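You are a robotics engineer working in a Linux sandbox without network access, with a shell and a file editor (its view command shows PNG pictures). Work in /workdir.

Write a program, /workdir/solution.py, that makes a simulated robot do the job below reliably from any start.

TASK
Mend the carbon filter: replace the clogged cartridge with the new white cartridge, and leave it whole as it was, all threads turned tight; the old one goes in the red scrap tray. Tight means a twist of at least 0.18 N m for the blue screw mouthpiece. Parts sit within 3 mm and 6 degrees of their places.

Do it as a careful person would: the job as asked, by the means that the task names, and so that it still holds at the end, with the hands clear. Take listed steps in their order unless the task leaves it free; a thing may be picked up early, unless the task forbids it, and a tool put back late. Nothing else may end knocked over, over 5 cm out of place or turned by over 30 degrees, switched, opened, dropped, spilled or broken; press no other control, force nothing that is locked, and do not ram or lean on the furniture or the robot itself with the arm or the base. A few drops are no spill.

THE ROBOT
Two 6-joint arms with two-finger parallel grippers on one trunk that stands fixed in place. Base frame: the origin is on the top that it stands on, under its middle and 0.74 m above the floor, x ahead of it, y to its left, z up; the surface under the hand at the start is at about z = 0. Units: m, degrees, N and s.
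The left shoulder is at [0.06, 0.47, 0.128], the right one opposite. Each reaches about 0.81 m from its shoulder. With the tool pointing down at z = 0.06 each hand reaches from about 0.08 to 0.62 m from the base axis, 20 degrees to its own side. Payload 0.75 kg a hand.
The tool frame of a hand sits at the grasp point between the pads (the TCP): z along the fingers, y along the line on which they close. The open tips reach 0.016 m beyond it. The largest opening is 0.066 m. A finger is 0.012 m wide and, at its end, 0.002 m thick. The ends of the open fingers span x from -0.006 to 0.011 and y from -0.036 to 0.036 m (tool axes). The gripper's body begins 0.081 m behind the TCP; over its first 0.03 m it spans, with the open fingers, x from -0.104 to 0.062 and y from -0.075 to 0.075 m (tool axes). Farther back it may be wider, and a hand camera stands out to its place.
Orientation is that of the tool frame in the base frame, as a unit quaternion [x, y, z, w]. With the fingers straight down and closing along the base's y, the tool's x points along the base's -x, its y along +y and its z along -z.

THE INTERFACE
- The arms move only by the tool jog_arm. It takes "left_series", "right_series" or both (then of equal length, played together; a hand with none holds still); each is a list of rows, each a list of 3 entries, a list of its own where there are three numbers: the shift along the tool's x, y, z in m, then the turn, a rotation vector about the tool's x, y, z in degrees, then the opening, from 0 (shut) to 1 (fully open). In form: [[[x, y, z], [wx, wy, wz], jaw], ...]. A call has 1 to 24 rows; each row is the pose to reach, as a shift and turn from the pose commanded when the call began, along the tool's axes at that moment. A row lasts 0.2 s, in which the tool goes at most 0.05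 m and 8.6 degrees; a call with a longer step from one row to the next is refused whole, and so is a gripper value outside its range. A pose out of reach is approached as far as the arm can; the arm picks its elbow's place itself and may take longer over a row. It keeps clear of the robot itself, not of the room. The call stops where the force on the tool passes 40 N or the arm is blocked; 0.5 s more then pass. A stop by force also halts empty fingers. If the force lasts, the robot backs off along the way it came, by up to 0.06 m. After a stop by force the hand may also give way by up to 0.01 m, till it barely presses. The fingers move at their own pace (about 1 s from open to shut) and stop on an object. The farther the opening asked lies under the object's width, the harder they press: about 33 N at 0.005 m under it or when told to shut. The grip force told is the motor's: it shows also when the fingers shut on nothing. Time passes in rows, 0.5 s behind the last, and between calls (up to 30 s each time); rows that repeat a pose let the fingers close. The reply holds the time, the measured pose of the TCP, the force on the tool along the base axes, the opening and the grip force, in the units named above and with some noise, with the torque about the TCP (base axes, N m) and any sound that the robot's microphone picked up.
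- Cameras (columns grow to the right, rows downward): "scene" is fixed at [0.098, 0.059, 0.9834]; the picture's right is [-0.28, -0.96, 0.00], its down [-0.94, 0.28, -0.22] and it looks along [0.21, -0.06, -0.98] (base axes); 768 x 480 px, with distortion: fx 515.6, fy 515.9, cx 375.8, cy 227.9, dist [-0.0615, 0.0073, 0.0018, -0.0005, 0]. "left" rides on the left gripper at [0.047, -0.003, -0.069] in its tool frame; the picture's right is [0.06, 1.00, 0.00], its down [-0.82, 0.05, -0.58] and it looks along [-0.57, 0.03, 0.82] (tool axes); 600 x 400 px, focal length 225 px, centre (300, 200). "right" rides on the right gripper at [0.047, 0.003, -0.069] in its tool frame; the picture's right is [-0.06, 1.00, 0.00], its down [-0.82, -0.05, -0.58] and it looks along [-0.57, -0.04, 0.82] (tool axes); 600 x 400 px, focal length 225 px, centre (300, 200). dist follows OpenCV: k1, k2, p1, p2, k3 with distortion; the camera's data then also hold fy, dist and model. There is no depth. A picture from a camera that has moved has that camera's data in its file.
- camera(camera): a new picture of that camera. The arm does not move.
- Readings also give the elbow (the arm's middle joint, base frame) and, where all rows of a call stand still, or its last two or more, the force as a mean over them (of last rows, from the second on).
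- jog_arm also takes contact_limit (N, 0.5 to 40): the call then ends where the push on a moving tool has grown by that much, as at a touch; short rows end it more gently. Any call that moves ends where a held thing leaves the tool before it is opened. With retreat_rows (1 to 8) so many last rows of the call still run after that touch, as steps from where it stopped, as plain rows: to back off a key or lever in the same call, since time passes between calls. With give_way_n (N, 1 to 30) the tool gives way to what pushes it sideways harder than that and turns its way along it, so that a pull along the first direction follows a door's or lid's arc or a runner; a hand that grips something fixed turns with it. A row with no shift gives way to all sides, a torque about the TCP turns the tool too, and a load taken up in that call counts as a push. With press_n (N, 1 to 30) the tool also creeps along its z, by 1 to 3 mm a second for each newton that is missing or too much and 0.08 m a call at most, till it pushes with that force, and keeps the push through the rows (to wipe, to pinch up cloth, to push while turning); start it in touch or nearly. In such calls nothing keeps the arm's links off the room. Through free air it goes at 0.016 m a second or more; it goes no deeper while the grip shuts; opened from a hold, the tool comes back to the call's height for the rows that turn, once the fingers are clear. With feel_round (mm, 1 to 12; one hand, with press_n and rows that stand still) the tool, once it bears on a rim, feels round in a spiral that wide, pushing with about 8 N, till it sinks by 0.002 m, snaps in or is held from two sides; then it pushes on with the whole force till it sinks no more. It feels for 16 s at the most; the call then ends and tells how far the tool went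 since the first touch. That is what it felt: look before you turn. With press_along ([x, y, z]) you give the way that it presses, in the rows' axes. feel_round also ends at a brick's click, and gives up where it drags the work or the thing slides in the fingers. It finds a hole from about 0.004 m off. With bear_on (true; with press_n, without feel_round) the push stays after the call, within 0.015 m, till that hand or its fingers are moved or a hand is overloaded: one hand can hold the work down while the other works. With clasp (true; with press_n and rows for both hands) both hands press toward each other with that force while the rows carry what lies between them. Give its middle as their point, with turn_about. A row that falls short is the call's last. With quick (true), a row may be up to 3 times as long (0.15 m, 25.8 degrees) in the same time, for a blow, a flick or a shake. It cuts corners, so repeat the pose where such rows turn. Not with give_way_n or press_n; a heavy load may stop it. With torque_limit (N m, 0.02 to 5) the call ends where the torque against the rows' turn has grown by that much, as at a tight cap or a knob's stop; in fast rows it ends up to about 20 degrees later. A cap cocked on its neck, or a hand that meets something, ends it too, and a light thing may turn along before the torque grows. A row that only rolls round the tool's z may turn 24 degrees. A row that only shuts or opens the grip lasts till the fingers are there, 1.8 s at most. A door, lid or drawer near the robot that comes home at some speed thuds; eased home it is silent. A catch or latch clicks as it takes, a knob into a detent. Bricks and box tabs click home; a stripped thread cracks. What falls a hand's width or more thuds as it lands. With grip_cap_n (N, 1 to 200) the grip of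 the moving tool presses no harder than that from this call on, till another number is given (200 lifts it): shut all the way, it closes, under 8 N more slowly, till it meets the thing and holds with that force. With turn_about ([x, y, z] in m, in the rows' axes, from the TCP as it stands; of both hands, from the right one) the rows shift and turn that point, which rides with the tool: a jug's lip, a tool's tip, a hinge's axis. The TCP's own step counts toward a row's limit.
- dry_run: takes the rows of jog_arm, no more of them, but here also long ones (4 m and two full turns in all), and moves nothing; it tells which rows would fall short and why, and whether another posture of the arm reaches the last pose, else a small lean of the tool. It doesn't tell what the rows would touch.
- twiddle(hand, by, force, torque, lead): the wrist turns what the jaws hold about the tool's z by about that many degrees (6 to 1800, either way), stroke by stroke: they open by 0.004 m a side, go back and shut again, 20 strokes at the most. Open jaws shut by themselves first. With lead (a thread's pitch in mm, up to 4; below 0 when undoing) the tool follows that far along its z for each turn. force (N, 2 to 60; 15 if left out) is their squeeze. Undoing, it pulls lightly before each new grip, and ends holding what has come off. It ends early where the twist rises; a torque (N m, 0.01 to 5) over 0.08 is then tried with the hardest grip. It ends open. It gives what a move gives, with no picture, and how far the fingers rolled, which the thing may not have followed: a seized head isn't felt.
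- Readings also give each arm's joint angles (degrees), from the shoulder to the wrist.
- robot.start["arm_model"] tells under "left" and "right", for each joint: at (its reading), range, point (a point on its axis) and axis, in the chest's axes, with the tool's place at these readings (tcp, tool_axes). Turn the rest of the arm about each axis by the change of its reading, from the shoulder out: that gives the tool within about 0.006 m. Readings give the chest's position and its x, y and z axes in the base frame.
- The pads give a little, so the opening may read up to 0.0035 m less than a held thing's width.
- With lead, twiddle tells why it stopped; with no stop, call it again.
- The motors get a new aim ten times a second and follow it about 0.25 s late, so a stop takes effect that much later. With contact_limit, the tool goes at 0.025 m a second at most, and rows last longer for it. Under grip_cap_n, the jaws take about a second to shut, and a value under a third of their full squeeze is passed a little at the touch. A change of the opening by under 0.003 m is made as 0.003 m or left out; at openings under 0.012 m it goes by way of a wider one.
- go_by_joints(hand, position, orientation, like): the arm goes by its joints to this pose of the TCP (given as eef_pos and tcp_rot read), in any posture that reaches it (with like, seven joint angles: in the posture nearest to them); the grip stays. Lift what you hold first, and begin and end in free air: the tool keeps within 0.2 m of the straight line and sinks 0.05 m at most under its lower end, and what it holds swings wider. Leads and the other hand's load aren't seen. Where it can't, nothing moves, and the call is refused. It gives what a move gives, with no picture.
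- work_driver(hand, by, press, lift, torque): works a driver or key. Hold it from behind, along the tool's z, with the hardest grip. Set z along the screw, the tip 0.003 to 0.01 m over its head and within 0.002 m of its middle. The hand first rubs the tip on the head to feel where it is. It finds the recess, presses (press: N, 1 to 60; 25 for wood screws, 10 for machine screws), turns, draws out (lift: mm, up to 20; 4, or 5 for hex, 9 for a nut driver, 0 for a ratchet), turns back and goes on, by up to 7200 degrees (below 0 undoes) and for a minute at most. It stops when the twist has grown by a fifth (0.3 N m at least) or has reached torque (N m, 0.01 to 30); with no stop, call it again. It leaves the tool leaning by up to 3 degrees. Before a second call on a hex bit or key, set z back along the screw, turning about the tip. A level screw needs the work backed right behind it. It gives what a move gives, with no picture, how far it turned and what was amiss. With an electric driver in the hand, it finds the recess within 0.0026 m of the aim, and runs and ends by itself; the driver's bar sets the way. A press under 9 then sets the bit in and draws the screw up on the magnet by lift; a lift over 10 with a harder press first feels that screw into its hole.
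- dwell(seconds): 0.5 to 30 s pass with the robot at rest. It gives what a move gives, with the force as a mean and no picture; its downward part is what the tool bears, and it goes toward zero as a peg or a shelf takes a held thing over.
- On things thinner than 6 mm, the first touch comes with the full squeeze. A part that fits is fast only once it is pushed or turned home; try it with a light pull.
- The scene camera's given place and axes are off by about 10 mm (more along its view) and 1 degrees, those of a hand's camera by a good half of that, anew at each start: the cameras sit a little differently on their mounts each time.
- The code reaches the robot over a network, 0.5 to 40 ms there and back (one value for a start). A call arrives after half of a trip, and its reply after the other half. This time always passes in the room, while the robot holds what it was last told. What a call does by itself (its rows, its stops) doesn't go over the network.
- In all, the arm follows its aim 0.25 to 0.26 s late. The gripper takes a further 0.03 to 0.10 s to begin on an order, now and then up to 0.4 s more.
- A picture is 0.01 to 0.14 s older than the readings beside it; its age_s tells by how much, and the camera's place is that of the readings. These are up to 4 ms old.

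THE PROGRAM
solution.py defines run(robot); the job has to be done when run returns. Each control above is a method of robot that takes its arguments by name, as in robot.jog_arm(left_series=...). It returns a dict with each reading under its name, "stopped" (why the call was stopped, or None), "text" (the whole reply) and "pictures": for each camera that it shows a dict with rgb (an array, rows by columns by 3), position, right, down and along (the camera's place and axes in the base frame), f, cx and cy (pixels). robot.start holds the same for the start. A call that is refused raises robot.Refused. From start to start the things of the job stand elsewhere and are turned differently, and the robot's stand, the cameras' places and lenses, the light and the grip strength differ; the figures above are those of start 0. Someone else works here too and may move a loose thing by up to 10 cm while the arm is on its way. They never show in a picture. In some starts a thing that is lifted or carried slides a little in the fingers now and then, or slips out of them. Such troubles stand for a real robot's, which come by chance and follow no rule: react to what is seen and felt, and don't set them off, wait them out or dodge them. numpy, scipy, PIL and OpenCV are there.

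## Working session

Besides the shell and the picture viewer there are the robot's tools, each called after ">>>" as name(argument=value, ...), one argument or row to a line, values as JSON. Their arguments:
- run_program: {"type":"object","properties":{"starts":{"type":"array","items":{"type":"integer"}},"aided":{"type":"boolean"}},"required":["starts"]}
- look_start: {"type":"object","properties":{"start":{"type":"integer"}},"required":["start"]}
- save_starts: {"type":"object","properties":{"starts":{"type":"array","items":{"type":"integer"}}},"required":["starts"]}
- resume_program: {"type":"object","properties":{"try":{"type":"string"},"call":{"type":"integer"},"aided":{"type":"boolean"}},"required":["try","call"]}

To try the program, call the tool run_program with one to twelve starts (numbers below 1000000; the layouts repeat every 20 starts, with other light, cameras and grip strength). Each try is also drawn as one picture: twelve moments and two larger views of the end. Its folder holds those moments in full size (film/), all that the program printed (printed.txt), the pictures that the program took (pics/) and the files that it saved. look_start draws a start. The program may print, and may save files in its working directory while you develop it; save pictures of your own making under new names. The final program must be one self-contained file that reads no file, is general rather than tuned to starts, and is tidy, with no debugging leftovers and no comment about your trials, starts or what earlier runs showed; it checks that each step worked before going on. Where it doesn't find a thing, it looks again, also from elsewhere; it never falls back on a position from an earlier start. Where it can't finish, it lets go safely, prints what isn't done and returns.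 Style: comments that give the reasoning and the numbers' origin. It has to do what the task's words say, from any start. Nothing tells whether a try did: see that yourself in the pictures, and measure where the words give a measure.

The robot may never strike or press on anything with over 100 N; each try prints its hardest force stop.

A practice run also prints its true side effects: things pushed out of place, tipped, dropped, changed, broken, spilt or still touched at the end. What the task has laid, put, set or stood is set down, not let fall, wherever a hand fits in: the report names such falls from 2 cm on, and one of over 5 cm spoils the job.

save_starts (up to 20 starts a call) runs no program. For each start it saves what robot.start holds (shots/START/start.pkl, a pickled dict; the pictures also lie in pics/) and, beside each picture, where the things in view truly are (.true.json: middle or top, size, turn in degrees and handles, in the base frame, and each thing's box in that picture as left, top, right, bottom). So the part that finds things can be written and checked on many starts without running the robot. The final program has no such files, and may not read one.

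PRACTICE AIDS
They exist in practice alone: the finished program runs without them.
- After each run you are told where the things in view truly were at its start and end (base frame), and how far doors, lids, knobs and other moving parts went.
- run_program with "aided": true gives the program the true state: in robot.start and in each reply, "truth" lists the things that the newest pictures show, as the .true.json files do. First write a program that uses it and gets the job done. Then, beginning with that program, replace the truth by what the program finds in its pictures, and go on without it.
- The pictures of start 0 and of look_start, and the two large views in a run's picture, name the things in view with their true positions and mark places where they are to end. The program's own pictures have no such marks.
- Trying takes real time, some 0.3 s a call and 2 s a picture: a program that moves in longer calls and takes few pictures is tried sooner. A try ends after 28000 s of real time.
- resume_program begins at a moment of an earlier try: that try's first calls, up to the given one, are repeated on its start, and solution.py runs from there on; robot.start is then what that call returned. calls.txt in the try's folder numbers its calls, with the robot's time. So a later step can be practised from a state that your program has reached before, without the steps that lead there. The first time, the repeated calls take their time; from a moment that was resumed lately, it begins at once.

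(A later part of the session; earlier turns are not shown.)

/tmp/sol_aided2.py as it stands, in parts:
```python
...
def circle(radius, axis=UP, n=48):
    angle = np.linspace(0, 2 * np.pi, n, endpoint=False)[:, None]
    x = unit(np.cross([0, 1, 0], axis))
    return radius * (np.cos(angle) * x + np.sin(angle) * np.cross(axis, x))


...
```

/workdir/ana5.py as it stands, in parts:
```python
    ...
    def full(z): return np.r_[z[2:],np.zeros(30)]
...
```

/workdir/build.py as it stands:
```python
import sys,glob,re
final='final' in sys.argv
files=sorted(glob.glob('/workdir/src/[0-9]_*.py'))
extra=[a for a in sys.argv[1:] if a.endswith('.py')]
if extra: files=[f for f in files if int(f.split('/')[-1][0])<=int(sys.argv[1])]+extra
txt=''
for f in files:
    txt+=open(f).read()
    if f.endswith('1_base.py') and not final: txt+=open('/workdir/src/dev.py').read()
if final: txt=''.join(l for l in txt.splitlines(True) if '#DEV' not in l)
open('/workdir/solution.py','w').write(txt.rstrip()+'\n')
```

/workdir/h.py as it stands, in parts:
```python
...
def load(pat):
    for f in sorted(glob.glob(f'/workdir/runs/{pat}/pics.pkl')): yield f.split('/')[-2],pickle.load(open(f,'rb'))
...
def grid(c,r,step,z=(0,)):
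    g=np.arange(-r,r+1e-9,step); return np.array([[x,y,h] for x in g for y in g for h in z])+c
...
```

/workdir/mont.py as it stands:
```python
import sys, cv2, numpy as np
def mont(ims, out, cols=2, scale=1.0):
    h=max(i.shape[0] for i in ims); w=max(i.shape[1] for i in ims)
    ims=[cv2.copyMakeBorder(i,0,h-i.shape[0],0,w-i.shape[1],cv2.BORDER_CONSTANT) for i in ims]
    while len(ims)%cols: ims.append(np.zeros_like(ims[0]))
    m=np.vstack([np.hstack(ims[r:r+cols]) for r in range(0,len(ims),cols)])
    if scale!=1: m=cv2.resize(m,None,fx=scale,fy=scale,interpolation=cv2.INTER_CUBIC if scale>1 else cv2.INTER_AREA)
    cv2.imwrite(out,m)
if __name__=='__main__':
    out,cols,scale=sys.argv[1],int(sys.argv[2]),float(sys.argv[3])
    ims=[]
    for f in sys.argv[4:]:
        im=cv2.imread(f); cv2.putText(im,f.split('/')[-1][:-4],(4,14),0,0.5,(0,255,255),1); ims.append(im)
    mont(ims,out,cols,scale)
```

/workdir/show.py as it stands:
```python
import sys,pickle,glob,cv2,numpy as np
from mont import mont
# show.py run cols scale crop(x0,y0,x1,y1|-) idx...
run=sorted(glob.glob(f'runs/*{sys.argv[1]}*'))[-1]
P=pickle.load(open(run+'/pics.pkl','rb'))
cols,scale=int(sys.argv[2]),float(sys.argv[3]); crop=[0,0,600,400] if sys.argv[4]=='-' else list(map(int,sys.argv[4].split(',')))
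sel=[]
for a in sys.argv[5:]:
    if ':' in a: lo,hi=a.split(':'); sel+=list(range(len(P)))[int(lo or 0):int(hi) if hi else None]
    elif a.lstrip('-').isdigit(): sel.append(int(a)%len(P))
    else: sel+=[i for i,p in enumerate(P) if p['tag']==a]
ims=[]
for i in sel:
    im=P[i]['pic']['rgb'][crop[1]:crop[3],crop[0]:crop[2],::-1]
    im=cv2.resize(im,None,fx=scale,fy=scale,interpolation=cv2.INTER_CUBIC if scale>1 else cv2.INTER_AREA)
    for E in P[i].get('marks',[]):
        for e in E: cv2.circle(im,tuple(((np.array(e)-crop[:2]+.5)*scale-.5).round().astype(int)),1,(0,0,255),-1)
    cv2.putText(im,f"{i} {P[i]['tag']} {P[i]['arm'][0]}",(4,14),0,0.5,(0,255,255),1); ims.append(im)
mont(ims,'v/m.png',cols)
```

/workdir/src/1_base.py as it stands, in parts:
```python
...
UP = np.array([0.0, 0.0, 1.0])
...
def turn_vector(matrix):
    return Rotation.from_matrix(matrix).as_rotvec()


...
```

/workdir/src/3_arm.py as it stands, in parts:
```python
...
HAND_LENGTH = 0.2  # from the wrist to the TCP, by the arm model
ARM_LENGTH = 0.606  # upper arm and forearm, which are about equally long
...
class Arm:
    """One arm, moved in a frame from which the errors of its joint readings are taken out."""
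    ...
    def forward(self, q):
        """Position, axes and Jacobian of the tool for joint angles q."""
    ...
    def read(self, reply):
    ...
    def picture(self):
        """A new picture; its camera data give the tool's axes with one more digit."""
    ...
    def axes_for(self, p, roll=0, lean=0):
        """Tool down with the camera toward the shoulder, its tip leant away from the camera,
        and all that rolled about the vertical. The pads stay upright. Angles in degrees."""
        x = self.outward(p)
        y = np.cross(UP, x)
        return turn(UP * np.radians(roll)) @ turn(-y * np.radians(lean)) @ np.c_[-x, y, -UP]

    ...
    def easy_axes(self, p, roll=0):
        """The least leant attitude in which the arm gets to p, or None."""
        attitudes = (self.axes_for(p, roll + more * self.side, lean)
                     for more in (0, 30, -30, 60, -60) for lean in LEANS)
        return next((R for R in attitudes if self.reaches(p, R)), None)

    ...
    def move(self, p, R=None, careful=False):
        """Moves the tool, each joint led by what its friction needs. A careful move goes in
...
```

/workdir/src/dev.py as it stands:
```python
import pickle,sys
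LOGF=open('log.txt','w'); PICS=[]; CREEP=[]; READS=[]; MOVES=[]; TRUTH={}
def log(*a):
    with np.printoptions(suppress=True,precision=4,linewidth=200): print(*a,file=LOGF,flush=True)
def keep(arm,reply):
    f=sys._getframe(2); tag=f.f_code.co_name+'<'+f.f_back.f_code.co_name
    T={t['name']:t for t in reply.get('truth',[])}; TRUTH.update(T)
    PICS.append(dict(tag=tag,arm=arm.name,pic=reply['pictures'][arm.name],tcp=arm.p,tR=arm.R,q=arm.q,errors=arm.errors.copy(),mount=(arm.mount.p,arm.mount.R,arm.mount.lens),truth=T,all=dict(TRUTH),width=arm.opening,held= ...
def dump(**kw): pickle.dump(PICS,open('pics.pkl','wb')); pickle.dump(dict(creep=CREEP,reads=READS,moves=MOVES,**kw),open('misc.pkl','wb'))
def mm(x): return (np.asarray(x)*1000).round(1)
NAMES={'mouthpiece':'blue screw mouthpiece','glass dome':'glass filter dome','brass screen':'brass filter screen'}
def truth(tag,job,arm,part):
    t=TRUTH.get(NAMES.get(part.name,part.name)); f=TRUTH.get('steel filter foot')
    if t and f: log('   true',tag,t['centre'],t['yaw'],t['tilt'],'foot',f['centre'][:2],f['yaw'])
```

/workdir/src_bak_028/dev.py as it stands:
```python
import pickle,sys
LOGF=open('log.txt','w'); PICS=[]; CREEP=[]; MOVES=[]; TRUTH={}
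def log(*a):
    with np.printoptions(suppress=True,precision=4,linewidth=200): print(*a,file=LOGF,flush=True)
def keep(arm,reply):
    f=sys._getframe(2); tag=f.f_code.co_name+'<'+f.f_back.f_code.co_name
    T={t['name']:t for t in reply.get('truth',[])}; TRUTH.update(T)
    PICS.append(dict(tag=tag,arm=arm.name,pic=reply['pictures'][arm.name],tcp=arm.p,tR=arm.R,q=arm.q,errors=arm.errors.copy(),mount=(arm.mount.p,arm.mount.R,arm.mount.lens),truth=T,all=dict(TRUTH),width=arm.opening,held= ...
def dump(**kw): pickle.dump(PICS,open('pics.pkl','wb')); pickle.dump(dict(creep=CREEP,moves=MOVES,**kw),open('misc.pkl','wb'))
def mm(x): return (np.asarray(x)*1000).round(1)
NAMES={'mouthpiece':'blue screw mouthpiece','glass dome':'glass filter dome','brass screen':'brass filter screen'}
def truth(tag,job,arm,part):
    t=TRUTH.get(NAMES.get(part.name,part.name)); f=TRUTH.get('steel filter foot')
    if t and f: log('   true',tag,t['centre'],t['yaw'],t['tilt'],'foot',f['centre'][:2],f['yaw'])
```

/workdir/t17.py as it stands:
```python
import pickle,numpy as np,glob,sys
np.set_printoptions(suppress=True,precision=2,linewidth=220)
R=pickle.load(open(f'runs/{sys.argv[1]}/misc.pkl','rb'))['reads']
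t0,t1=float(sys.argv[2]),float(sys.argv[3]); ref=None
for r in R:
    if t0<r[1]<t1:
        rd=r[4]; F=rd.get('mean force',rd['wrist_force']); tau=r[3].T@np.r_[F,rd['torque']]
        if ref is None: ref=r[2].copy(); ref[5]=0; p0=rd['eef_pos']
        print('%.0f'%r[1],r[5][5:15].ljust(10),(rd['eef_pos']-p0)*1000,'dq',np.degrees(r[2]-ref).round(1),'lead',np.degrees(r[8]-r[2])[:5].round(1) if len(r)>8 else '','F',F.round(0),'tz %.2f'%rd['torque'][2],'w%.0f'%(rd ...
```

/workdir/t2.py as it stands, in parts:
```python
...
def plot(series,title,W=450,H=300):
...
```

```bash
cd /workdir && cat > t18.py <<'EOF'
import pickle,numpy as np,glob,sys
np.set_printoptions(suppress=True,precision=2,linewidth=220)
for f in sorted(glob.glob('runs/030*/misc.pkl')):
  M=pickle.load(open(f,'rb')); R=M['reads']; C=M['creep']
  for a in ('left','right'):
    X=[];Y=[];P=[];S=[]
    r=[x for x in R if x[0]==a]
    for i,x in enumerate(r):
        if x[5].startswith('settle<'):
            c=[c for c in C if c[0]==a and abs(c[1]-x[1])<0.01]
            if not c: continue
            c=c[0]; rd=x[4]; tau=x[3].T@np.r_[rd.get('mean force',rd['wrist_force']),rd['torque']]
            X.append(tau);Y.append(np.degrees(c[5]-c[4]));P.append(np.degrees(c[2])); S.append(np.degrees(r[i-1][8]-c[5]))
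    if len(X)<20: continue
    X,Y,P,S=map(np.array,(X,Y,P,S)); print(f[5:16],a,len(X),list(x[4].keys()) if 0 else '')
    for j in range(5):
        def fit(*cols):
            A=np.c_[np.ones(len(X)),np.array(cols).T]; w=np.linalg.lstsq(A,Y[:,j],rcond=None)[0]; return w,(Y[:,j]-A@w).std()
        w1,s1=fit(X[:,j]); w2,s2=fit(P[:,j]); w3,s3=fit(S[:,j])
        print('  j',j,'sd %.3f'%Y[:,j].std(),'by effort',w1,'%.3f'%s1,'| push',w2,'%.3f'%s2,'| cmd-q',w3,'%.3f'%s3,'effort sd %.2f'%X[:,j].std())
EOF
python3 t18.py
```

```text
030_start51 left 200 
  j 0 sd 0.045 by effort [-0.   -0.17] 0.036 | push [0.   0.26] 0.042 | cmd-q [-0.01  0.06] 0.045 effort sd 0.16
  j 1 sd 0.120 by effort [-0. -0.] 0.120 | push [-0.   0.2] 0.085 | cmd-q [0.05 0.16] 0.096 effort sd 1.21
  j 2 sd 0.412 by effort [ 0.03 -0.13] 0.321 | push [-0.    0.79] 0.364 | cmd-q [ 0.07 -0.31] 0.382 effort sd 1.92
  j 3 sd 0.137 by effort [-0.01 -0.47] 0.132 | push [-0.01  0.58] 0.112 | cmd-q [-0.    0.02] 0.136 effort sd 0.07
  j 4 sd 0.322 by effort [-0.01  0.11] 0.278 | push [-0.02  0.87] 0.282 | cmd-q [-0.05 -0.47] 0.280 effort sd 1.43
030_start51 right 32 
  j 0 sd 0.051 by effort [-0.   -0.35] 0.021 | push [0.01 0.46] 0.038 | cmd-q [-0.    0.06] 0.050 effort sd 0.13
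  j 1 sd 0.086 by effort [-0.02  0.02] 0.085 | push [-0.01  0.14] 0.068 | cmd-q [0.   0.15] 0.069 effort sd 1.06
  j 2 sd 0.291 by effort [ 0.   -0.11] 0.221 | push [0.   0.36] 0.279 | cmd-q [-0.24 -0.64] 0.225 effort sd 1.64
  j 3 sd 0.124 by effort [-0.01 -0.77] 0.116 | push [-0.01  0.32] 0.115 | cmd-q [-0.02  0.07] 0.123 effort sd 0.06
  j 4 sd 0.326 by effort [0.  0.1] 0.301 | push [0.   1.22] 0.238 | cmd-q [ 0.18 -1.06] 0.225 effort sd 1.21
030_start54 right 98 
  j 0 sd 0.073 by effort [ 0.   -0.39] 0.044 | push [0.01 0.32] 0.068 | cmd-q [ 0.01 -0.13] 0.072 effort sd 0.15
  j 1 sd 0.086 by effort [-0.01 -0.01] 0.085 | push [-0.01  0.21] 0.049 | cmd-q [0.   0.14] 0.062 effort sd 0.67
  j 2 sd 0.244 by effort [ 0.01 -0.14] 0.134 | push [0.01 0.86] 0.169 | cmd-q [-0.02 -0.17] 0.240 effort sd 1.50
  j 3 sd 0.112 by effort [-0.01  0.03] 0.112 | push [-0.    0.31] 0.102 | cmd-q [-0.01 -0.11] 0.110 effort sd 0.09
  j 4 sd 0.179 by effort [-0.01  0.09] 0.160 | push [-0.01  0.54] 0.152 | cmd-q [-0.01 -0.06] 0.178 effort sd 0.89
```

```bash
cd /workdir && cat > src/probe.py <<'EOF'
def run(robot):
    np.set_printoptions(suppress=True,precision=2,linewidth=200)
    arm=Arm(robot,'left')
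    out=[]
    def note(tag):
        arm.picture(); rd=arm.reading; J=arm.forward(arm.q)[2]
        out.append((tag,arm.reply['time'],arm.q,arm.command,J.T@np.r_[rd.get('mean force',rd['wrist_force']),rd['torque']],rd['joint angles'],arm.p,arm.reply['text']))
    for p in ([0.35,0.005,0.125],[0.25,0.2,0.125]):
        p=np.array(p); arm.move(p+UP*0.08,arm.easy_axes(p+UP*0.08)); arm.move(p,arm.axes_for(p)); note('moved')
        for i in range(8):
            arm.read(robot.dwell(seconds=2)); note('dwell')
        for i in range(12):
            arm.read(robot.jog_arm(left_series=[[[0,0,0],[0,0,0],1]]*3)); note('zero')
            arm.read(robot.dwell(seconds=2)); note('dwell')
        for i in range(10):
            arm.read(robot.jog_arm(left_series=[[[0,0,0],[0,0,6*(-1)**i],1]]*3)); note('roll')
            arm.read(robot.dwell(seconds=2)); note('dwell')
    pickle.dump(out,open('probe.pkl','wb'))
EOF
python3 build.py 3 src/probe.py
```

```text
(no output)
```

>>> run_program(
  starts=[42],
  aided=true,
)

```text
start 42: the program ran to its end; ended at 219 s after 218 calls; force stops 0; side effects: none; picture: runs/031_start42/film.png
truly, at the start (base frame, m): white cartridge middle [0.253, -0.219, 0.031], turned -56.0 degrees; glass filter dome middle [0.255, 0.002, 0.065], turned -90.0 degrees; blue screw mouthpiece middle [0.255, 0.002, 0.121], turned -90.0 degrees; scrap top [0.215, 0.237, 0.015], turned -90.0 degrees; filter leaflet middle [0.522, 0.002, 0.144], turned -90.0 degrees; steel filter foot middle [0.266, 0.002, 0.064], turned -90.0 degrees; red scrap tray middle [0.215, 0.237, 0.02], turned -90.0 degrees; green work board middle [0.365, 0.002, 0.006], turned -90.0 degrees
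truly, at the end (base frame, m): white cartridge middle [0.253, -0.219, 0.031], turned -56.0 degrees; glass filter dome middle [0.255, 0.002, 0.065], turned -90.0 degrees; blue screw mouthpiece middle [0.255, 0.002, 0.121], turned -90.0 degrees; scrap top [0.215, 0.237, 0.015], turned -90.0 degrees; red scrap tray middle [0.215, 0.237, 0.02], turned -90.0 degrees; steel filter foot middle [0.266, 0.002, 0.064], turned -90.0 degrees; green work board middle [0.365, 0.002, 0.006], turned -90.0 degrees; filter leaflet middle [0.522, 0.002, 0.144], turned -90.0 degrees
```

```bash
cd /workdir && python3 build.py; python3 - <<'EOF'
import pickle,numpy as np
np.set_printoptions(suppress=True,precision=2,linewidth=200)
O=pickle.load(open('runs/031_start42/probe.pkl','rb'))
print(O[10][7][:900])
for i,o in enumerate(O[:46]):
    if o[0]=='moved': c=o[3]; p0=o[6]
    if i in (2,3,5,7): continue
    print(o[0][:1],np.degrees(o[2]-c)[:5],o[4][:5].round(1),((o[6]-p0)*1000).round(1))
EOF
```

```text
time: 30.8
left_eef_pos: [0.3513, 0.0045, 0.1292]
left_tcp_rot: [0.485, 0.875, -0.001, 0.003]
left_wrist_force: [-1.4, 1.3, -0.1]
left_mean force: [-0.9, 1.29, -0.22]
left_torque: [-0.03, 0.05, 0.0]
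left_grip_width: 0.0661
left_grasp_force: 0.1
left_joint angles: [58.0, 43.3, 0.0, 42.3, -0.1, 94.2, 0.0]
left_elbow: [0.1919, 0.2589, 0.306]
right_eef_pos: [0.3339, -0.1202, 0.2675]
right_tcp_rot: [-0.001, 1.0, -0.003, -0.005]
right_wrist_force: [-0.4, 0.1, 0.2]
right_mean force: [-0.68, -0.37, -0.32]
right_torque: [0.03, -0.05, 0.03]
right_grip_width: 0.0661
right_grasp_force: 0.0
right_joint angles: [51.8, 19.6, 0.0, 55.6, 0.2, 105.5, 51.7]
right_elbow: [0.1573, -0.3472, 0.3909]
chest position: [-0.0002, 0.0002, 0.128]
chest axes: [[1.0, 0.0, 0.0], [0.0, 1.0, 0.0], [0.0, 0.0, 1.0]]
m [-0.    0.32 -0.11 -0.04  0.28] [0.2 3.1 5.  0.1 3.7] [0. 0. 0.]
d [-0.02  0.33 -0.23 -0.04  0.29] [0.1 2.5 4.1 0.1 3. ] [ 0.3 -0.2  0.6]
d [-0.01  0.38 -0.43 -0.08  0.33] [0.1 0.6 1.2 0.1 1. ] [ 0.6 -0.6  1.1]
d [-0.01  0.45 -0.56 -0.09  0.36] [0.  0.4 0.7 0.1 0.6] [ 0.8 -0.8  1.1]
d [-0.02  0.46 -0.57 -0.1   0.36] [0.1 0.1 0.5 0.1 0.5] [ 0.9 -0.8  1.1]
z [-0.02  0.46 -0.57 -0.1   0.35] [0.1 0.1 0.4 0.1 0.4] [ 0.9 -0.8  1.1]
d [-0.01  0.49 -0.63 -0.1   0.38] [0.  0.1 0.3 0.1 0.3] [ 0.9 -0.9  1.1]
z [-0.01  0.49 -0.63 -0.1   0.38] [-0.   0.2  0.4  0.   0.3] [ 0.9 -0.9  1.1]
d [-0.01  0.49 -0.6  -0.11  0.36] [-0.   0.1  0.3  0.   0.3] [ 0.9 -0.9  1. ]
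z [-0.01  0.49 -0.61 -0.11  0.36] [-0.1  0.1  0.3 -0.   0.3] [ 0.9 -0.9  1. ]
d [-0.01  0.5  -0.62 -0.11  0.37] [-0.1  0.1  0.2  0.   0.2] [ 0.9 -0.9  1. ]
z [-0.01  0.5  -0.62 -0.11  0.37] [0.  0.1 0.2 0.  0.2] [ 0.9 -0.9  1. ]
d [-0.    0.5  -0.6  -0.12  0.36] [0.  0.1 0.2 0.  0.1] [ 0.9 -0.9  0.9]
z [-0.    0.5  -0.61 -0.12  0.36] [-0.   0.   0.1 -0.   0.1] [ 0.9 -0.9  0.9]
d [-0.    0.51 -0.62 -0.12  0.38] [ 0.  -0.1  0.1  0.1  0.2] [ 0.9 -0.9  0.9]
z [-0.    0.5  -0.59 -0.12  0.35] [ 0.2 -0.1  0.1  0.   0.2] [ 0.9 -0.9  0.8]
d [-0.    0.51 -0.6  -0.12  0.36] [0.1 0.  0.2 0.  0.2] [ 0.9 -0.9  0.8]
z [-0.    0.51 -0.6  -0.12  0.36] [-0.   0.1  0.1 -0.   0.1] [ 0.9 -0.9  0.8]
d [-0.    0.52 -0.62 -0.13  0.37] [-0.  -0.1  0.1 -0.   0.1] [ 0.9 -0.9  0.8]
z [ 0.    0.52 -0.6  -0.13  0.36] [0.  0.1 0.1 0.  0.1] [ 0.9 -0.9  0.7]
d [ 0.    0.52 -0.6  -0.13  0.36] [ 0.1 -0.   0.   0.   0. ] [ 0.9 -0.9  0.7]
z [ 0.    0.52 -0.6  -0.13  0.36] [-0.1 -0.1  0.  -0.   0.1] [ 0.9 -0.9  0.7]
d [ 0.    0.53 -0.61 -0.13  0.37] [ 0.1 -0.   0.1  0.1  0.1] [ 0.9 -0.9  0.7]
z [ 0.    0.53 -0.61 -0.13  0.37] [-0.2  0.1  0.1 -0.   0.1] [ 0.9 -0.9  0.7]
d [ 0.    0.52 -0.59 -0.13  0.35] [-0.  -0.   0.1  0.   0.1] [ 0.9 -0.9  0.6]
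z [ 0.    0.53 -0.6  -0.13  0.36] [-0.  -0.1  0.  -0.   0. ] [ 0.9 -0.9  0.6]
d [ 0.    0.53 -0.61 -0.13  0.37] [0.1 0.1 0.2 0.1 0.1] [ 0.9 -0.9  0.6]
z [ 0.    0.53 -0.61 -0.13  0.37] [ 0.2 -0.   0.1  0.1  0.1] [ 0.9 -0.9  0.6]
d [-0.01  0.56 -0.66 -0.14  0.39] [0.2 0.  0.1 0.1 0. ] [ 1.  -0.9  0.6]
r [ 0.03  0.52 -0.55 -0.13  0.34] [ 0.  -1.  -1.3  0.1 -0.9] [ 0.6 -1.   0.4]
d [ 0.03  0.52 -0.51 -0.13  0.32] [-0.  -0.6 -0.9  0.1 -0.6] [ 0.6 -0.9  0.2]
r [ 0.04  0.51 -0.46 -0.02  0.3 ] [-0.  -1.2 -1.8  0.1 -1.2] [ 0.2 -1.1  0.1]
d [ 0.04  0.48 -0.4  -0.04  0.28] [-0.1 -0.6 -0.9  0.  -0.6] [ 0.1 -1.  -0. ]
r [ 0.04  0.42 -0.53 -0.05  0.44] [-0.2  2.5  4.1 -0.   3. ] [ 0.1 -0.8  1.3]
d [ 0.04  0.44 -0.61 -0.05  0.45] [-0.   1.6  2.8  0.   2.1] [ 0.2 -1.   1.5]
r [ 0.04  0.43 -0.57 -0.16  0.42] [-0.2 -2.3 -3.   0.  -1.8] [ 0.5 -0.8  1.4]
d [ 0.05  0.46 -0.54 -0.17  0.41] [-0.1 -1.8 -2.5  0.  -1.6] [ 0.4 -0.8  1. ]
r [ 0.05  0.47 -0.53 -0.17  0.35] [ 0.  -2.5 -3.5  0.  -2.3] [ 0.5 -0.9  0.8]
d [ 0.05  0.48 -0.43 -0.17  0.31] [-0.  -2.1 -3.   0.  -2. ] [ 0.4 -0.8  0.2]
r [ 0.06  0.44 -0.35 -0.1   0.29] [0.2 1.6 2.7 0.1 1.9] [ 0.1 -0.8  0.2]
d [ 0.06  0.44 -0.46 -0.11  0.31] [-0.   2.4  3.9  0.   2.8] [ 0.2 -1.   0.7]
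r [ 0.02  0.54 -0.67 -0.1   0.4 ] [-0.2  1.2  2.1 -0.1  1.7] [ 0.7 -1.1  0.9]
```

```bash
cd /workdir && cat > ha.py <<'EOF'
import pickle,numpy as np,glob,sys,types
np.set_printoptions(suppress=True,precision=2,linewidth=220)
for f in ['1_base','1_kit','2_view','3_arm','4_bench','5_job']: exec(open(f'/workdir/src/{f}.py').read())
import collections
class Sink(list):
    def append(s,x): pass
READS=Sink();MOVES=Sink();CREEP=Sink()
def log(*a): pass
def mm(x): return (np.asarray(x)*1000).round(1)
def fake(n=0):
    f=glob.glob(f'/workdir/shots/{n}/start.pkl')[0]
    return types.SimpleNamespace(start=pickle.load(open(f,'rb')))
EOF
ls shots | tr '\n' ' '; cat > t19.py <<'EOF'
from ha import *
arm=Arm(fake(2),'left')
O=pickle.load(open('runs/031_start42/probe.pkl','rb'))
def efforts(q,F):
    p,R,J=arm.forward(q); w=p-HAND_LENGTH*R[:,2]
    Jw=J[:3]+np.cross(J[3:].T,w-p).T
    return (Jw.T@F)[:3],Jw[:,:3]
rows=[]
for i,o in enumerate(O):
    J=arm.forward(o[2])[2]; W=np.linalg.solve(J.T,o[4]); e,Jw=efforts(o[2],W[:3]); rows.append((o[0],o[2],o[3],e,Jw,o[1]))
n=len(O)//2
for half in (rows[:n],rows[n:]):
    # stiffness from the creep after the move: effort vs q
    A=np.array([r[1][:3] for r in half[:33]]); E=np.array([r[3] for r in half[:33]])
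    print('K',[np.polyfit(A[:,j],E[:,j],1)[0].round() for j in range(3)],'range',np.degrees(np.ptp(A,axis=0)),'final effort',E[-6:].mean(0),'sd',E[-10:].std(0))
    K=np.array([120,120,120.]); eq0=half[32][1][:3]
    for r in half[33:]:
        eq=r[1][:3]-r[3]/K-eq0
        print(r[0][0],r[3],np.degrees(r[1][:3]-eq0),np.degrees(eq),r[4]@eq*1000) if r[0]=='dwell' else 0
EOF
python3 t19.py
```

```text
0 1 10 11 12 13 14 15 16 17 18 19 2 3 4 5 6 7 8 9 Traceback (most recent call last):
  File "/workdir/t19.py", line 2, in <module>
    arm=Arm(fake(2),'left')
  File "<string>", line 39, in __init__
  File "<string>", line 87, in read
ValueError: call stack is not deep enough
```

```bash
cd /workdir && sed -i "s/exec(open(f'\/workdir\/src\/{f}.py').read())/exec(''.join(l for l in open(f'\/workdir\/src\/{f}.py') if '#DEV' not in l))/" ha.py && python3 t19.py
```

```text
K [np.float64(-163.0), np.float64(117.0), np.float64(135.0)] range [0.02 0.24 0.55] final effort [ 0.03 -0.08 -0.  ] sd [0.1  0.06 0.03]
d [ 0.02  0.04 -0.27] [ 0.03 -0.04  0.15] [ 0.03 -0.06  0.28] [-0.26 -0.05 -0.88]
d [-0.16  0.04 -0.27] [ 0.05 -0.08  0.25] [ 0.13 -0.09  0.38] [-1.12 -0.49 -1.08]
d [ 0.02 -0.47  0.69] [ 0.05 -0.12  0.05] [ 0.04  0.11 -0.28] [-0.16 -0.4   0.46]
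d [-0.16 -0.25 -0.9 ] [ 0.06 -0.1   0.11] [0.14 0.02 0.54] [-0.95 -0.93 -3.  ]
d [-0.   -0.08 -1.02] [ 0.06 -0.08  0.23] [ 0.06 -0.04  0.71] [-0.42 -0.43 -3.31]
d [-0.05 -0.41  1.1 ] [ 0.07 -0.12  0.2 ] [ 0.09  0.08 -0.32] [-0.64 -0.56  0.95]
d [ 0.05 -0.57  0.43] [ 0.03  0.   -0.08] [ 0.    0.27 -0.29] [ 0.41 -0.72 -1.12]
d [ 0.   -0.15 -1.07] [0.06 0.03 0.04] [0.06 0.1  0.56] [-0.2  -0.81 -3.86]
d [ 0.01 -0.02 -0.34] [ 0.07 -0.01  0.17] [0.07 0.   0.33] [-0.47 -0.46 -1.73]
d [-0.01  0.11 -0.38] [ 0.05 -0.02  0.21] [ 0.05 -0.07  0.4 ] [-0.49 -0.19 -1.34]
K [np.float64(69.0), np.float64(209.0), np.float64(346.0)] range [0.16 0.09 0.18] final effort [0.01 0.04 0.01] sd [0.02 0.04 0.03]
d [-0.15 -0.38  0.35] [ 0.01  0.03 -0.06] [ 0.08  0.21 -0.22] [ 0.28 -1.21 -0.13]
d [-0.11 -0.41  0.49] [ 0.02  0.04 -0.1 ] [ 0.07  0.23 -0.34] [ 0.49 -1.38  0.34]
d [-0.18 -0.17 -0.16] [ 0.05  0.02 -0.13] [ 0.13  0.11 -0.05] [-0.36 -0.82 -0.36]
d [-0.07 -0.16 -0.1 ] [ 0.16  0.04 -0.14] [ 0.19  0.11 -0.1 ] [-0.56 -1.08 -0.17]
d [ 0.04 -0.17 -0.21] [ 0.16  0.04 -0.13] [ 0.15  0.12 -0.03] [-0.42 -0.86 -0.55]
d [-0.07 -0.14 -0.11] [ 0.15  0.04 -0.11] [ 0.18  0.11 -0.06] [-0.58 -1.   -0.33]
d [ 0.09 -0.1  -0.16] [ 0.15  0.03 -0.1 ] [ 0.11  0.08 -0.03] [-0.32 -0.63 -0.34]
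d [-0.06 -0.51  0.47] [ 0.18  0.05 -0.14] [ 0.21  0.3  -0.36] [-0.01 -2.07  0.09]
d [ 0.04 -0.14 -0.17] [ 0.18  0.04 -0.11] [ 0.16  0.11 -0.03] [-0.48 -0.87 -0.48]
d [-0.1  -0.07 -0.06] [ 0.3   0.06 -0.13] [ 0.34  0.09 -0.1 ] [-1.34 -1.54 -0.03]
```

```bash
cd /workdir && python3 t17.py 030_start51 667 790 | sed 's/  */ /g' | grep -v "settle\|e<next\|e<take" | cut -c1-150 | head -32; python3 - <<'EOF'
import pickle
P=pickle.load(open('/workdir/runs/030_start51/pics.pkl','rb'))
for i,p in enumerate(P):
    if 630<p['time']<780:
        t=p['truth']; m=t.get('blue screw mouthpiece'); f=t.get('steel filter foot')
        print(i,p['time'],p['tag'][:14],(p['tcp']*1000).round(1),m and (m['centre'],m['yaw'],m['tilt']),f and (f['centre'],f['yaw'],f['tilt']))
EOF
```

```text
668 unscrew [0. 0. 0.] dq [ 0. 0. 0. 0. 0. 106.6] lead [0. 0. 0. 0. 0.] F [-9. 14. -5.] tz 0.05 w20
669 relax [-0.1 0. -3.7] dq [ -0. 0.1 0.6 0.1 -0.5 106. ] lead [-0. -0.7 -0. -0.1 0.1] F [ 8. -14. 4.] tz -0.05 w20
670 grip [ 0. 0.1 -3.6] dq [ -0. 0. 0.6 0.1 -0.5 106.2] lead [-0. -0.7 -0. -0.1 0.1] F [ 4. -8. 1.] tz 0.01 w32
672 move [0.6 1.4 2. ] dq [-0.1 -1.1 1.7 -0.2 -1.3 88.3] lead [-0.1 -1.4 -0.5 0. 0.4] F [-0. -1. -4.] tz 0.02 w32
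673 move [ 1.3 0.6 10.8] dq [-0.1 -2.3 2.1 -0.2 -2. 71. ] lead [ 0.2 -1.1 -0.9 -0.2 0.7] F [ 9. -14. 1.] tz 0.02 w32
674 move [ 1.1 2. 17.8] dq [-0.1 -2.8 1.8 -0.3 -1.4 53.7] lead [ 0.2 -1.4 -0.6 -0.1 0.1] F [-1. 1. -5.] tz 0.04 w32
676 move [ 1.3 1.3 25. ] dq [-0.1 -3.3 1.3 -0.3 -1.3 36.3] lead [ 0.3 -1.6 -0.1 -0.3 0. ] F [ 3. -4. -4.] tz 0.09 w32
677 move [-0.3 -0.6 34.1] dq [ 0.2 -4.1 1. -0.4 -1.5 18.9] lead [-0. -1.5 -0.6 -0.3 0.1] F [ 1. -1. -5.] tz 0.06 w32
678 move [ 1.1 -1. 45.2] dq [ 0.2 -5.2 0.9 -0.8 -1.9 1.6] lead [ 0. -1.2 -0.6 -0. 0.6] F [ 8. -13. 2.] tz 0.06 w32
679 move [ 0.7 -0.4 48.7] dq [ 0.2 -5.5 0.7 -0.7 -1.7 -4.1] lead [ 0.1 -1.1 -0.7 -0.1 0.4] F [ 3. -7. -1.] tz 0.03 w32
680 relax [ 1. 0.7 43.7] dq [ 0.1 -5.4 1.5 -0.6 -2. -4.6] lead [ 0. -0.4 -0.2 -0. -0.1] F [ 0. -1. -2.] tz 0.05 w32
682 grip [ 1.1 0.7 43.9] dq [ 0.1 -5.4 1.4 -0.7 -1.9 -4.5] lead [ 0. -0.4 -0.1 -0. -0.1] F [ 0. -1. -1.] tz 0.02 w66
683 relax [ 35.8 -327.5 121.3] dq [-34.5 -46.7 47.2 -2.5 -3. 1.5] lead [ 0.6 0.8 -0.3 -0.5 0.3] F [1. 1. 4.] tz 0.00 w66
683 grip [ 35.8 -327.5 121.2] dq [-34.5 -46.7 47.2 -2.5 -3. 1.5] lead [ 0.6 0.8 -0.4 -0.5 0.3] F [1. 1. 3.] tz -0.02 w66
684 grip [ 35.8 -327.5 121. ] dq [-34.5 -46.7 47.2 -2.6 -3. 1.6] lead [ 0.6 0.8 -0.4 -0.4 0.3] F [1. 1. 3.] tz -0.02 w66
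685 grip [ 1.3 0.9 44.2] dq [ 0.1 -5.4 1.4 -0.6 -1.9 -4.6] lead [ 0.1 -0.4 -0.1 -0. -0.2] F [ 3. -4. 1.] tz 0.03 w66
686 move [10.5 7.1 43.7] dq [-1.1 -4.9 0.7 -0.5 -1.1 -4.2] lead [ 0.1 1.1 -1.2 -0.1 0.7] F [-11. 17. -7.] tz -0.04 w66
687 relax [11.7 5.4 42.2] dq [-1.2 -4.6 0.5 -0.4 -1.5 -4.7] lead [-0. -0.3 0.2 -0.1 -0. ] F [ 3. -6. 4.] tz -0.02 w66
688 grip [11.7 5.4 42.2] dq [-1.2 -4.7 0.6 -0.3 -1.6 -4.7] lead [ 0. -0.2 0.1 -0.2 0.1] F [ 1. -2. 1.] tz 0.01 w48
689 move [20.6 12.2 36.8] dq [-2.3 -5.5 3.1 -0.4 -3.5 -5.3] lead [ 0. -1.5 0. -0.3 -0.1] F [ 13. -20. 6.] tz -0.02 w48
690 relax [21.4 11.3 35.6] dq [-2.4 -5.6 3.4 -0.4 -4.1 -5.8] lead [-0.1 -0.3 -0.5 0. 0.3] F [ 5. -7. 2.] tz 0.03 w48
698 e<unscrew [21.1 11.2 34.2] dq [-2.3 -5.6 3.8 -0.4 -4.4 -6.2] lead F [ 6. -9. 3.] tz 0.05 w48
706 e<unscrew [20.8 10.9 34.6] dq [-2.4 -5.7 3.9 -0.2 -4.5 -6.5] lead F [ 4. -6. 2.] tz -0.03 w48
714 e<unscrew [20.4 11.5 33.8] dq [-2.4 -5.7 4. -0.1 -4.4 -6.9] lead F [ 7. -11. 4.] tz 0.03 w48
723 e<unscrew [20.5 11.9 38.5] dq [-2.5 -5.9 3.5 -0. -3.9 -6.9] lead F [-3. 4. -4.] tz 0.03 w48
725 move [20.2 12.1 34.7] dq [-2.4 -5.3 3.1 -0.1 -3.4 -6.7] lead [ 0.1 1. -0.8 -0.5 0.5] F [-8. 10. -3.] tz -0.06 w48
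726 move [20.4 12.7 25.7] dq [-2.3 -4.3 2.9 -0.6 -2.9 -5.9] lead [ 0.2 1.3 -1.4 -0.2 1. ] F [-2. 3. 1.] tz -0.08 w48
728 move [19.7 12.3 17.2] dq [-2.2 -2.4 1. -0.6 -1.1 -5.2] lead [ 0.2 0.7 -0.4 -0.3 0.2] F [-12. 16. -6.] tz 0.00 w48
729 move [19.5 12.4 7.9] dq [-2.2 -0.9 0.1 -0.6 -0.1 -4.5] lead [ 0.3 0.7 -0.4 -0.4 0.2] F [-12. 18. -6.] tz 0.00 w48
730 move [19.2 12.9 2.9] dq [-2.2 -0.4 0.1 -0.7 0.1 -3.7] lead [ 0.2 1.1 -1.1 -0.4 0.7] F [-11. 17. -6.] tz 0.02 w48
731 relax [19.9 12.9 3.4] dq [-2.2 -0.3 -0.2 -0.8 0.2 -3.7] lead [ 0.1 -0.4 0.2 -0.1 -0.2] F [ 3. -4. 2.] tz -0.07 w48
732 move [18.9 12.7 2.1] dq [-2.1 -0.1 -0.2 -0.8 0.4 -3.7] lead [ 0.2 0.7 -0.2 -0.2 0.4] F [ 3. -4. 4.] tz 0.05 w48
55 687.0 take_mouthpiec [351.1   2.2 175.3] ([0.364, 0.01, 0.128], -129.0, 0) ([0.362, 0.021, 0.064], 11.0, 0)
56 723.3 see_mouthpiece [360.    8.7 171.6] ([0.364, 0.01, 0.128], -129.0, 0) ([0.362, 0.021, 0.064], 11.0, 0)
57 731.2 centre<take_mo [359.3   9.8 136.5] ([0.364, 0.01, 0.128], -129.0, 0) ([0.362, 0.021, 0.064], 11.0, 0)
58 731.2 see_mouthpiece [359.3   9.8 136.5] ([0.364, 0.01, 0.128], -129.0, 0) ([0.362, 0.021, 0.064], 11.0, 0)
59 763.7 see_mouthpiece [358.   10.5 132.7] ([0.364, 0.01, 0.128], -129.0, 0) ([0.362, 0.021, 0.064], 11.0, 0)
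60 774.5 see_mouthpiece [355.    7.9 131.1] ([0.36, 0.008, 0.128], 93.0, 0) ([0.368, -0.001, 0.064], -134.0, 0)
61 774.5 centre<next_ho [355.    7.9 131.1] ([0.36, 0.008, 0.128], 93.0, 0) ([0.368, -0.001, 0.064], -134.0, 0)
62 774.5 see_mouthpiece [355.    7.9 131.1] ([0.36, 0.008, 0.128], 93.0, 0) ([0.368, -0.001, 0.064], -134.0, 0)
```

```bash
cd /workdir && python3 t17.py 030_start51 762 850 | sed 's/  */ /g' | grep -v "settle\|e<next\|e<take" | cut -c1-150 | head -14; python3 show.py 030_start51 3 1.6 170,20,430,230 53 54 56 59 60 63
```

```text
763 grip [0. 0. 0.] dq [ 0. 0. 0. 0. 0. -4.1] lead [ 0.2 0. -0.4 -0.2 0.2] F [-6. 9. -4.] tz 0.00 w41
764 roll_to [ 0.1 -0.1 0.2] dq [-0. 0.1 -0.1 0. 0.1 -4.1] lead [ 0.2 -0. -0.3 -0.2 0.1] F [-8. 11. -6.] tz 0.01 w41
766 roll_to [-0.2 0. -1.4] dq [ 0. -0. 0.3 -0.1 -0.3 -123.9] lead [ 0.2 0.1 -0.8 -0.2 0.4] F [-7. 12. -6.] tz 0.06 w41
767 grip [-0.1 -1.2 -1.5] dq [ 0.1 0.1 0.1 0.1 -0.4 -124.2] lead [ 0.2 -0.1 -0.5 -0.3 0.5] F [ 1. -1. 0.] tz -0.01 w31
768 bear_down [-0.2 -1.2 -1.7] dq [ 0.1 -0.2 0.7 -0.1 -0.9 -124.2] lead [ 0.1 1.8 -0.7 -0.2 1. ] F [ 10. -13. 18.] tz 0.01 w31
770 unscrew [-3.1 -2.7 -2.4] dq [ 0.4 0.2 0. 0.2 -0.2 112.8] lead [-0.1 1.3 0. -0.4 0.3] F [ 7. -10. 15.] tz -0.70 w30
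772 relax [-3.1 -2.6 -2.2] dq [ 0.4 0.4 -0.2 0.1 0.1 112.8] lead [ 0.2 -0.2 -0. -0.2 -0. ] F [-2. 4. 2.] tz -0.08 w30
772 grip [-2.9 -2.3 -2.1] dq [ 0.4 0.3 -0.1 -0.1 0. 112.7] lead [ 0.2 -0.1 -0.1 -0.1 0. ] F [-5. 8. -4.] tz -0.04 w41
774 roll_to [-2.9 -2.8 -1.4] dq [ 0.4 0.2 -0.1 -0. -0.1 -3.9] lead [ 0.1 -0. -0.1 -0.2 0.2] F [ 4. -7. 4.] tz 0.00 w41
843 roll_to [-3.8 -3. 0.8] dq [ 0.6 0.2 -0.6 -0.2 0.4 -123.6] lead [ 0.1 -0.1 -0.1 -0.1 0.2] F [ 2. -3. 2.] tz 0.01 w41
844 grip [-4.2 -3.3 0.8] dq [ 0.6 0.1 -0.3 0. 0.1 -124. ] lead [ 0.1 0. -0.4 -0.3 0.4] F [-2. 2. 0.] tz 0.07 w31
847 unscrew [-4. -3.2 0.9] dq [ 0.6 0.2 -0.5 -0.2 0.3 115.6] lead [ 0.1 -0. -0.2 -0.1 0.3] F [ 2. -4. 2.] tz -0.04 w31
848 relax [-4. -3.2 0.9] dq [ 0.6 0.1 -0.5 -0.2 0.2 115.7] lead [ 0.1 -0.2 -0.1 -0.2 0.2] F [-1. 2. 0.] tz -0.01 w31
849 grip [-3.9 -2.8 1. ] dq [ 0.6 0.1 -0.3 -0.2 0.2 115.6] lead [ 0.1 -0.1 -0.3 -0.2 0.2] F [-5. 7. -3.] tz 0.01 w41
```

View /workdir/v/m.png

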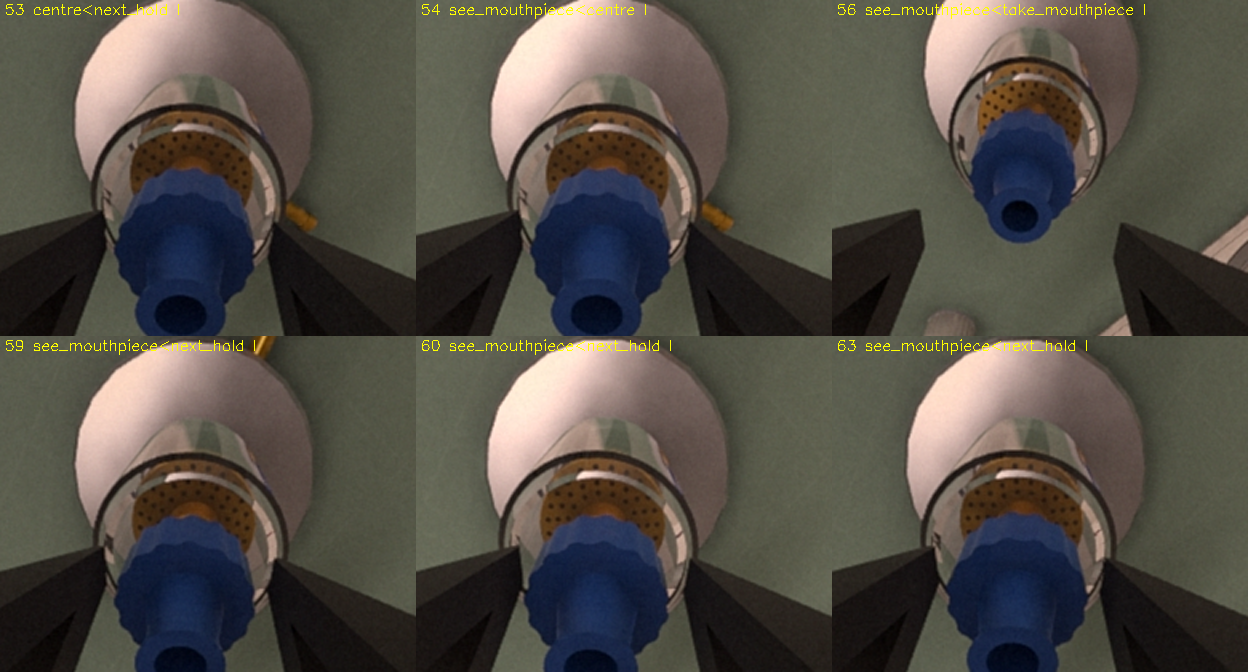

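```bash
cd /workdir && cat > t20.py <<'EOF'
from ha import *
import matplotlib; matplotlib.use('Agg'); import matplotlib.pyplot as plt
arms={a:Arm(fake(2),a) for a in ('left','right')}
def efforts(arm,q,rd):
    p,R,J=arm.forward(q); w=p-HAND_LENGTH*R[:,2]
    Jw=J[:3]+np.cross(J[3:].T,w-p).T
    return -np.r_[(Jw.T@rd['mean force'])[:3],(J[3:].T@rd['torque'])[3:]],np.linalg.norm(w-arm.shoulder)/ARM_LENGTH
fig,ax=plt.subplots(6,2,figsize=(15,9),sharex='col')
for c,(run,a) in enumerate((('030_start51','left'),('030_start54','right'))):
    R=pickle.load(open(f'runs/{run}/misc.pkl','rb'))['reads']; D=[]; cmd=None
    for r in R:
        if r[0]!=a: continue
        if len(r)>8: cmd=r[8]
        if 'mean force' in r[4] and cmd is not None and r[5].split('<')[1 if len(r)>8 else 0] in('relax','settle'):
            e,s=efforts(arms[a],r[2],r[4]); D.append((r[1],s,len(r)>8,*(cmd-r[2]),*e,*r[6]))
    D=np.array(D); L=D[:,3:9];E=D[:,9:15];S=D[:,15:21]; dw=D[:,2]==0
    dL=np.diff(L[dw],axis=0); dE=np.diff(E[dw],axis=0)
    print(run,'K',[np.polyfit(dL[:,j],dE[:,j],1)[0].round() for j in range(6)],'corr',[np.corrcoef(dL[:,j],dE[:,j])[0,1].round(2) for j in range(6)])
    K=np.array([120,160,140,20,20,20])
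    for j in range(5):
        ax[j,c].plot(D[:,0],np.degrees(L[:,j]-E[:,j]/K[j]),'.',ms=3); ax[j,c].plot(D[:,0],np.degrees(S[:,j]),'r-',lw=.7); ax[j,c].set_ylim(-1.6,1.6); ax[j,c].grid()
    ax[5,c].plot(D[:,0],D[:,1],'.',ms=3)
plt.tight_layout(); plt.savefig('v/m.png',dpi=85)
EOF
python3 t20.py
```

```text
Traceback (most recent call last):
  File "/workdir/t20.py", line 2, in <module>
    import matplotlib; matplotlib.use('Agg'); import matplotlib.pyplot as plt
    ^^^^^^^^^^^^^^^^^
ModuleNotFoundError: No module named 'matplotlib'
```

View /workdir/v/m.png

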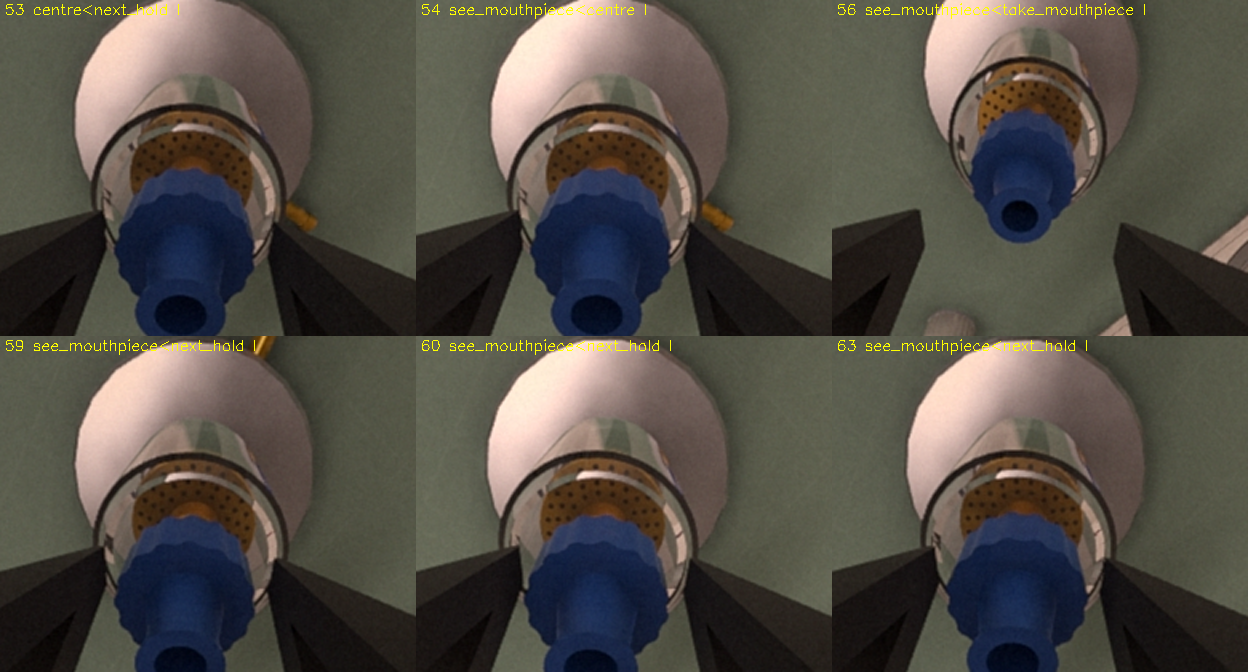

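```bash
cd /workdir && python3 - <<'EOF'
s=open('t20.py').read()
s=s.replace("import matplotlib; matplotlib.use('Agg'); import matplotlib.pyplot as plt\n","")
s=s.replace("fig,ax=plt.subplots(6,2,figsize=(15,9),sharex='col')","im=np.full((720,1300,3),255,np.uint8)")
s=s[:s.index("    for j in range(5):")]+'''    x=np.linspace(5,645,len(D)).astype(int)+650*c
    for j in range(6):
        y0=60+120*j; cv2.line(im,(650*c,y0),(650*c+645,y0),(200,200,200)); cv2.line(im,(650*c,y0+59),(650*c+645,y0+59),(0,0,0))
        v=np.degrees(L[:,j]-E[:,j]/K[j]) if j<5 else (D[:,1]-.8)*6
        for xx,vv in zip(x,v): cv2.circle(im,(int(xx),int(y0-np.clip(vv,-1.5,1.5)*38)),1,(255,0,0),-1)
        if j<5: cv2.polylines(im,[np.c_[x,y0-np.degrees(S[:,j])*38].astype(np.int32)],False,(0,0,255))
cv2.imwrite('v/m.png',im)
'''
open('t20.py','w').write(s)
EOF
python3 t20.py
```

```text
030_start51 K [np.float64(20.0), np.float64(101.0), np.float64(-67.0), np.float64(-5.0), np.float64(-15.0), np.float64(1.0)] corr [np.float64(0.14), np.float64(0.87), np.float64(-0.49), np.float64(-0.14), np.float64(-0.41), np.float64(0.04)]
030_start54 K [np.float64(-22.0), np.float64(112.0), np.float64(-80.0), np.float64(-3.0), np.float64(-20.0), np.float64(0.0)] corr [np.float64(-0.15), np.float64(0.88), np.float64(-0.22), np.float64(-0.12), np.float64(-0.27), np.float64(0.02)]
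```

View /workdir/v/m.png

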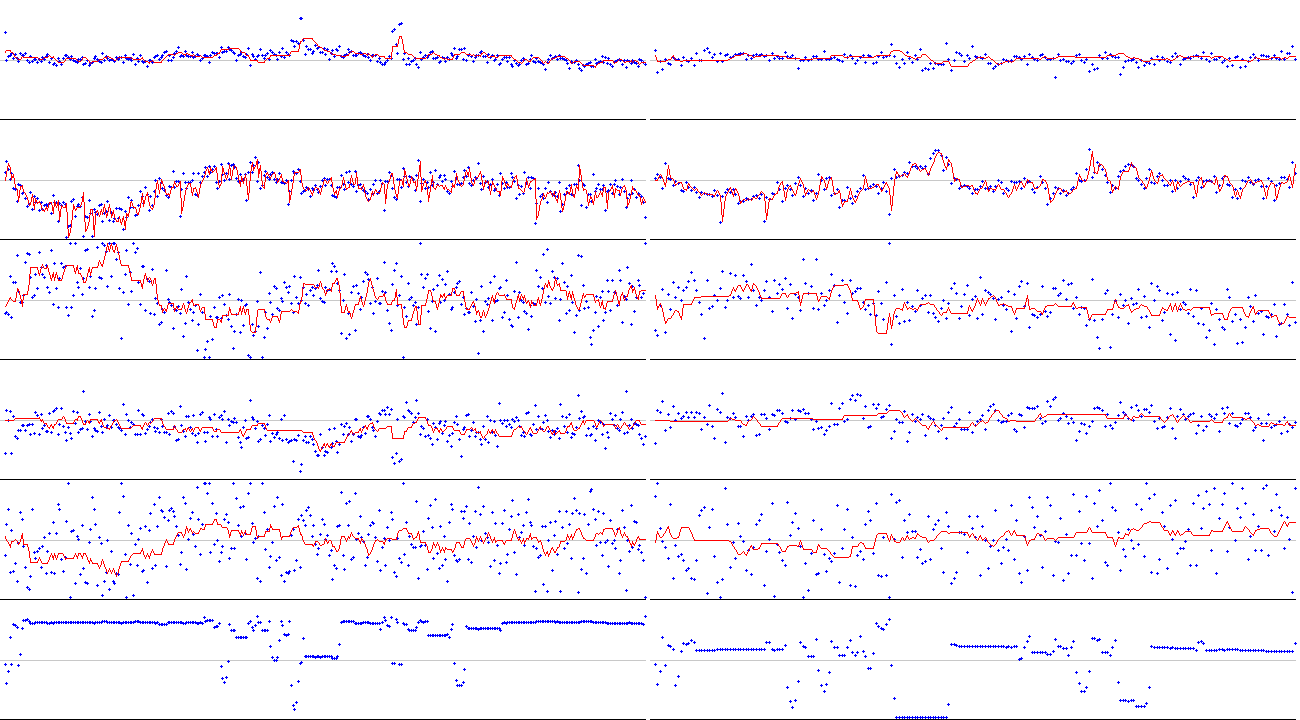

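```bash
cd /workdir && cat > src/probe.py <<'EOF'
def run(robot):
    np.set_printoptions(suppress=True,precision=2,linewidth=200)
    arm=Arm(robot,'left')
    p=np.array([0.33,0.08,0.2]); arm.move(p,arm.axes_for(p))
    def rest():
        for i in range(3): arm.read(robot.dwell(seconds=30))
        arm.picture(); return arm.p,arm.R
    def series(name,rows):
        p0,R0=rest()
        for r in rows: arm.read(robot.jog_arm(left_series=[r+[1]]))
        p1,R1=rest(); log(name,R0.T@(p1-p0)*1000,np.degrees(turn_vector(R0.T@R1)))
    series('x.04',[[[0.00004,0,0],[0,0,0]]]*100)
    series('x.14',[[[0.00014,0,0],[0,0,0]]]*60)
    series('wy.04',[[[0,0,0],[0,0.04,0]]]*100)
    series('wy-.004',[[[0,0,0],[0,-0.004,0]]]*200)
    for k in range(4): series('roll',[[[0,0,0],[0,0,20*(-1)**i]] for i in range(60)])
    for k in range(4): series('z',[[[0,0,0.002*(-1)**i],[0,0,0]] for i in range(60)])
EOF
python3 build.py 3 src/probe.py
```

```text
(no output)
```

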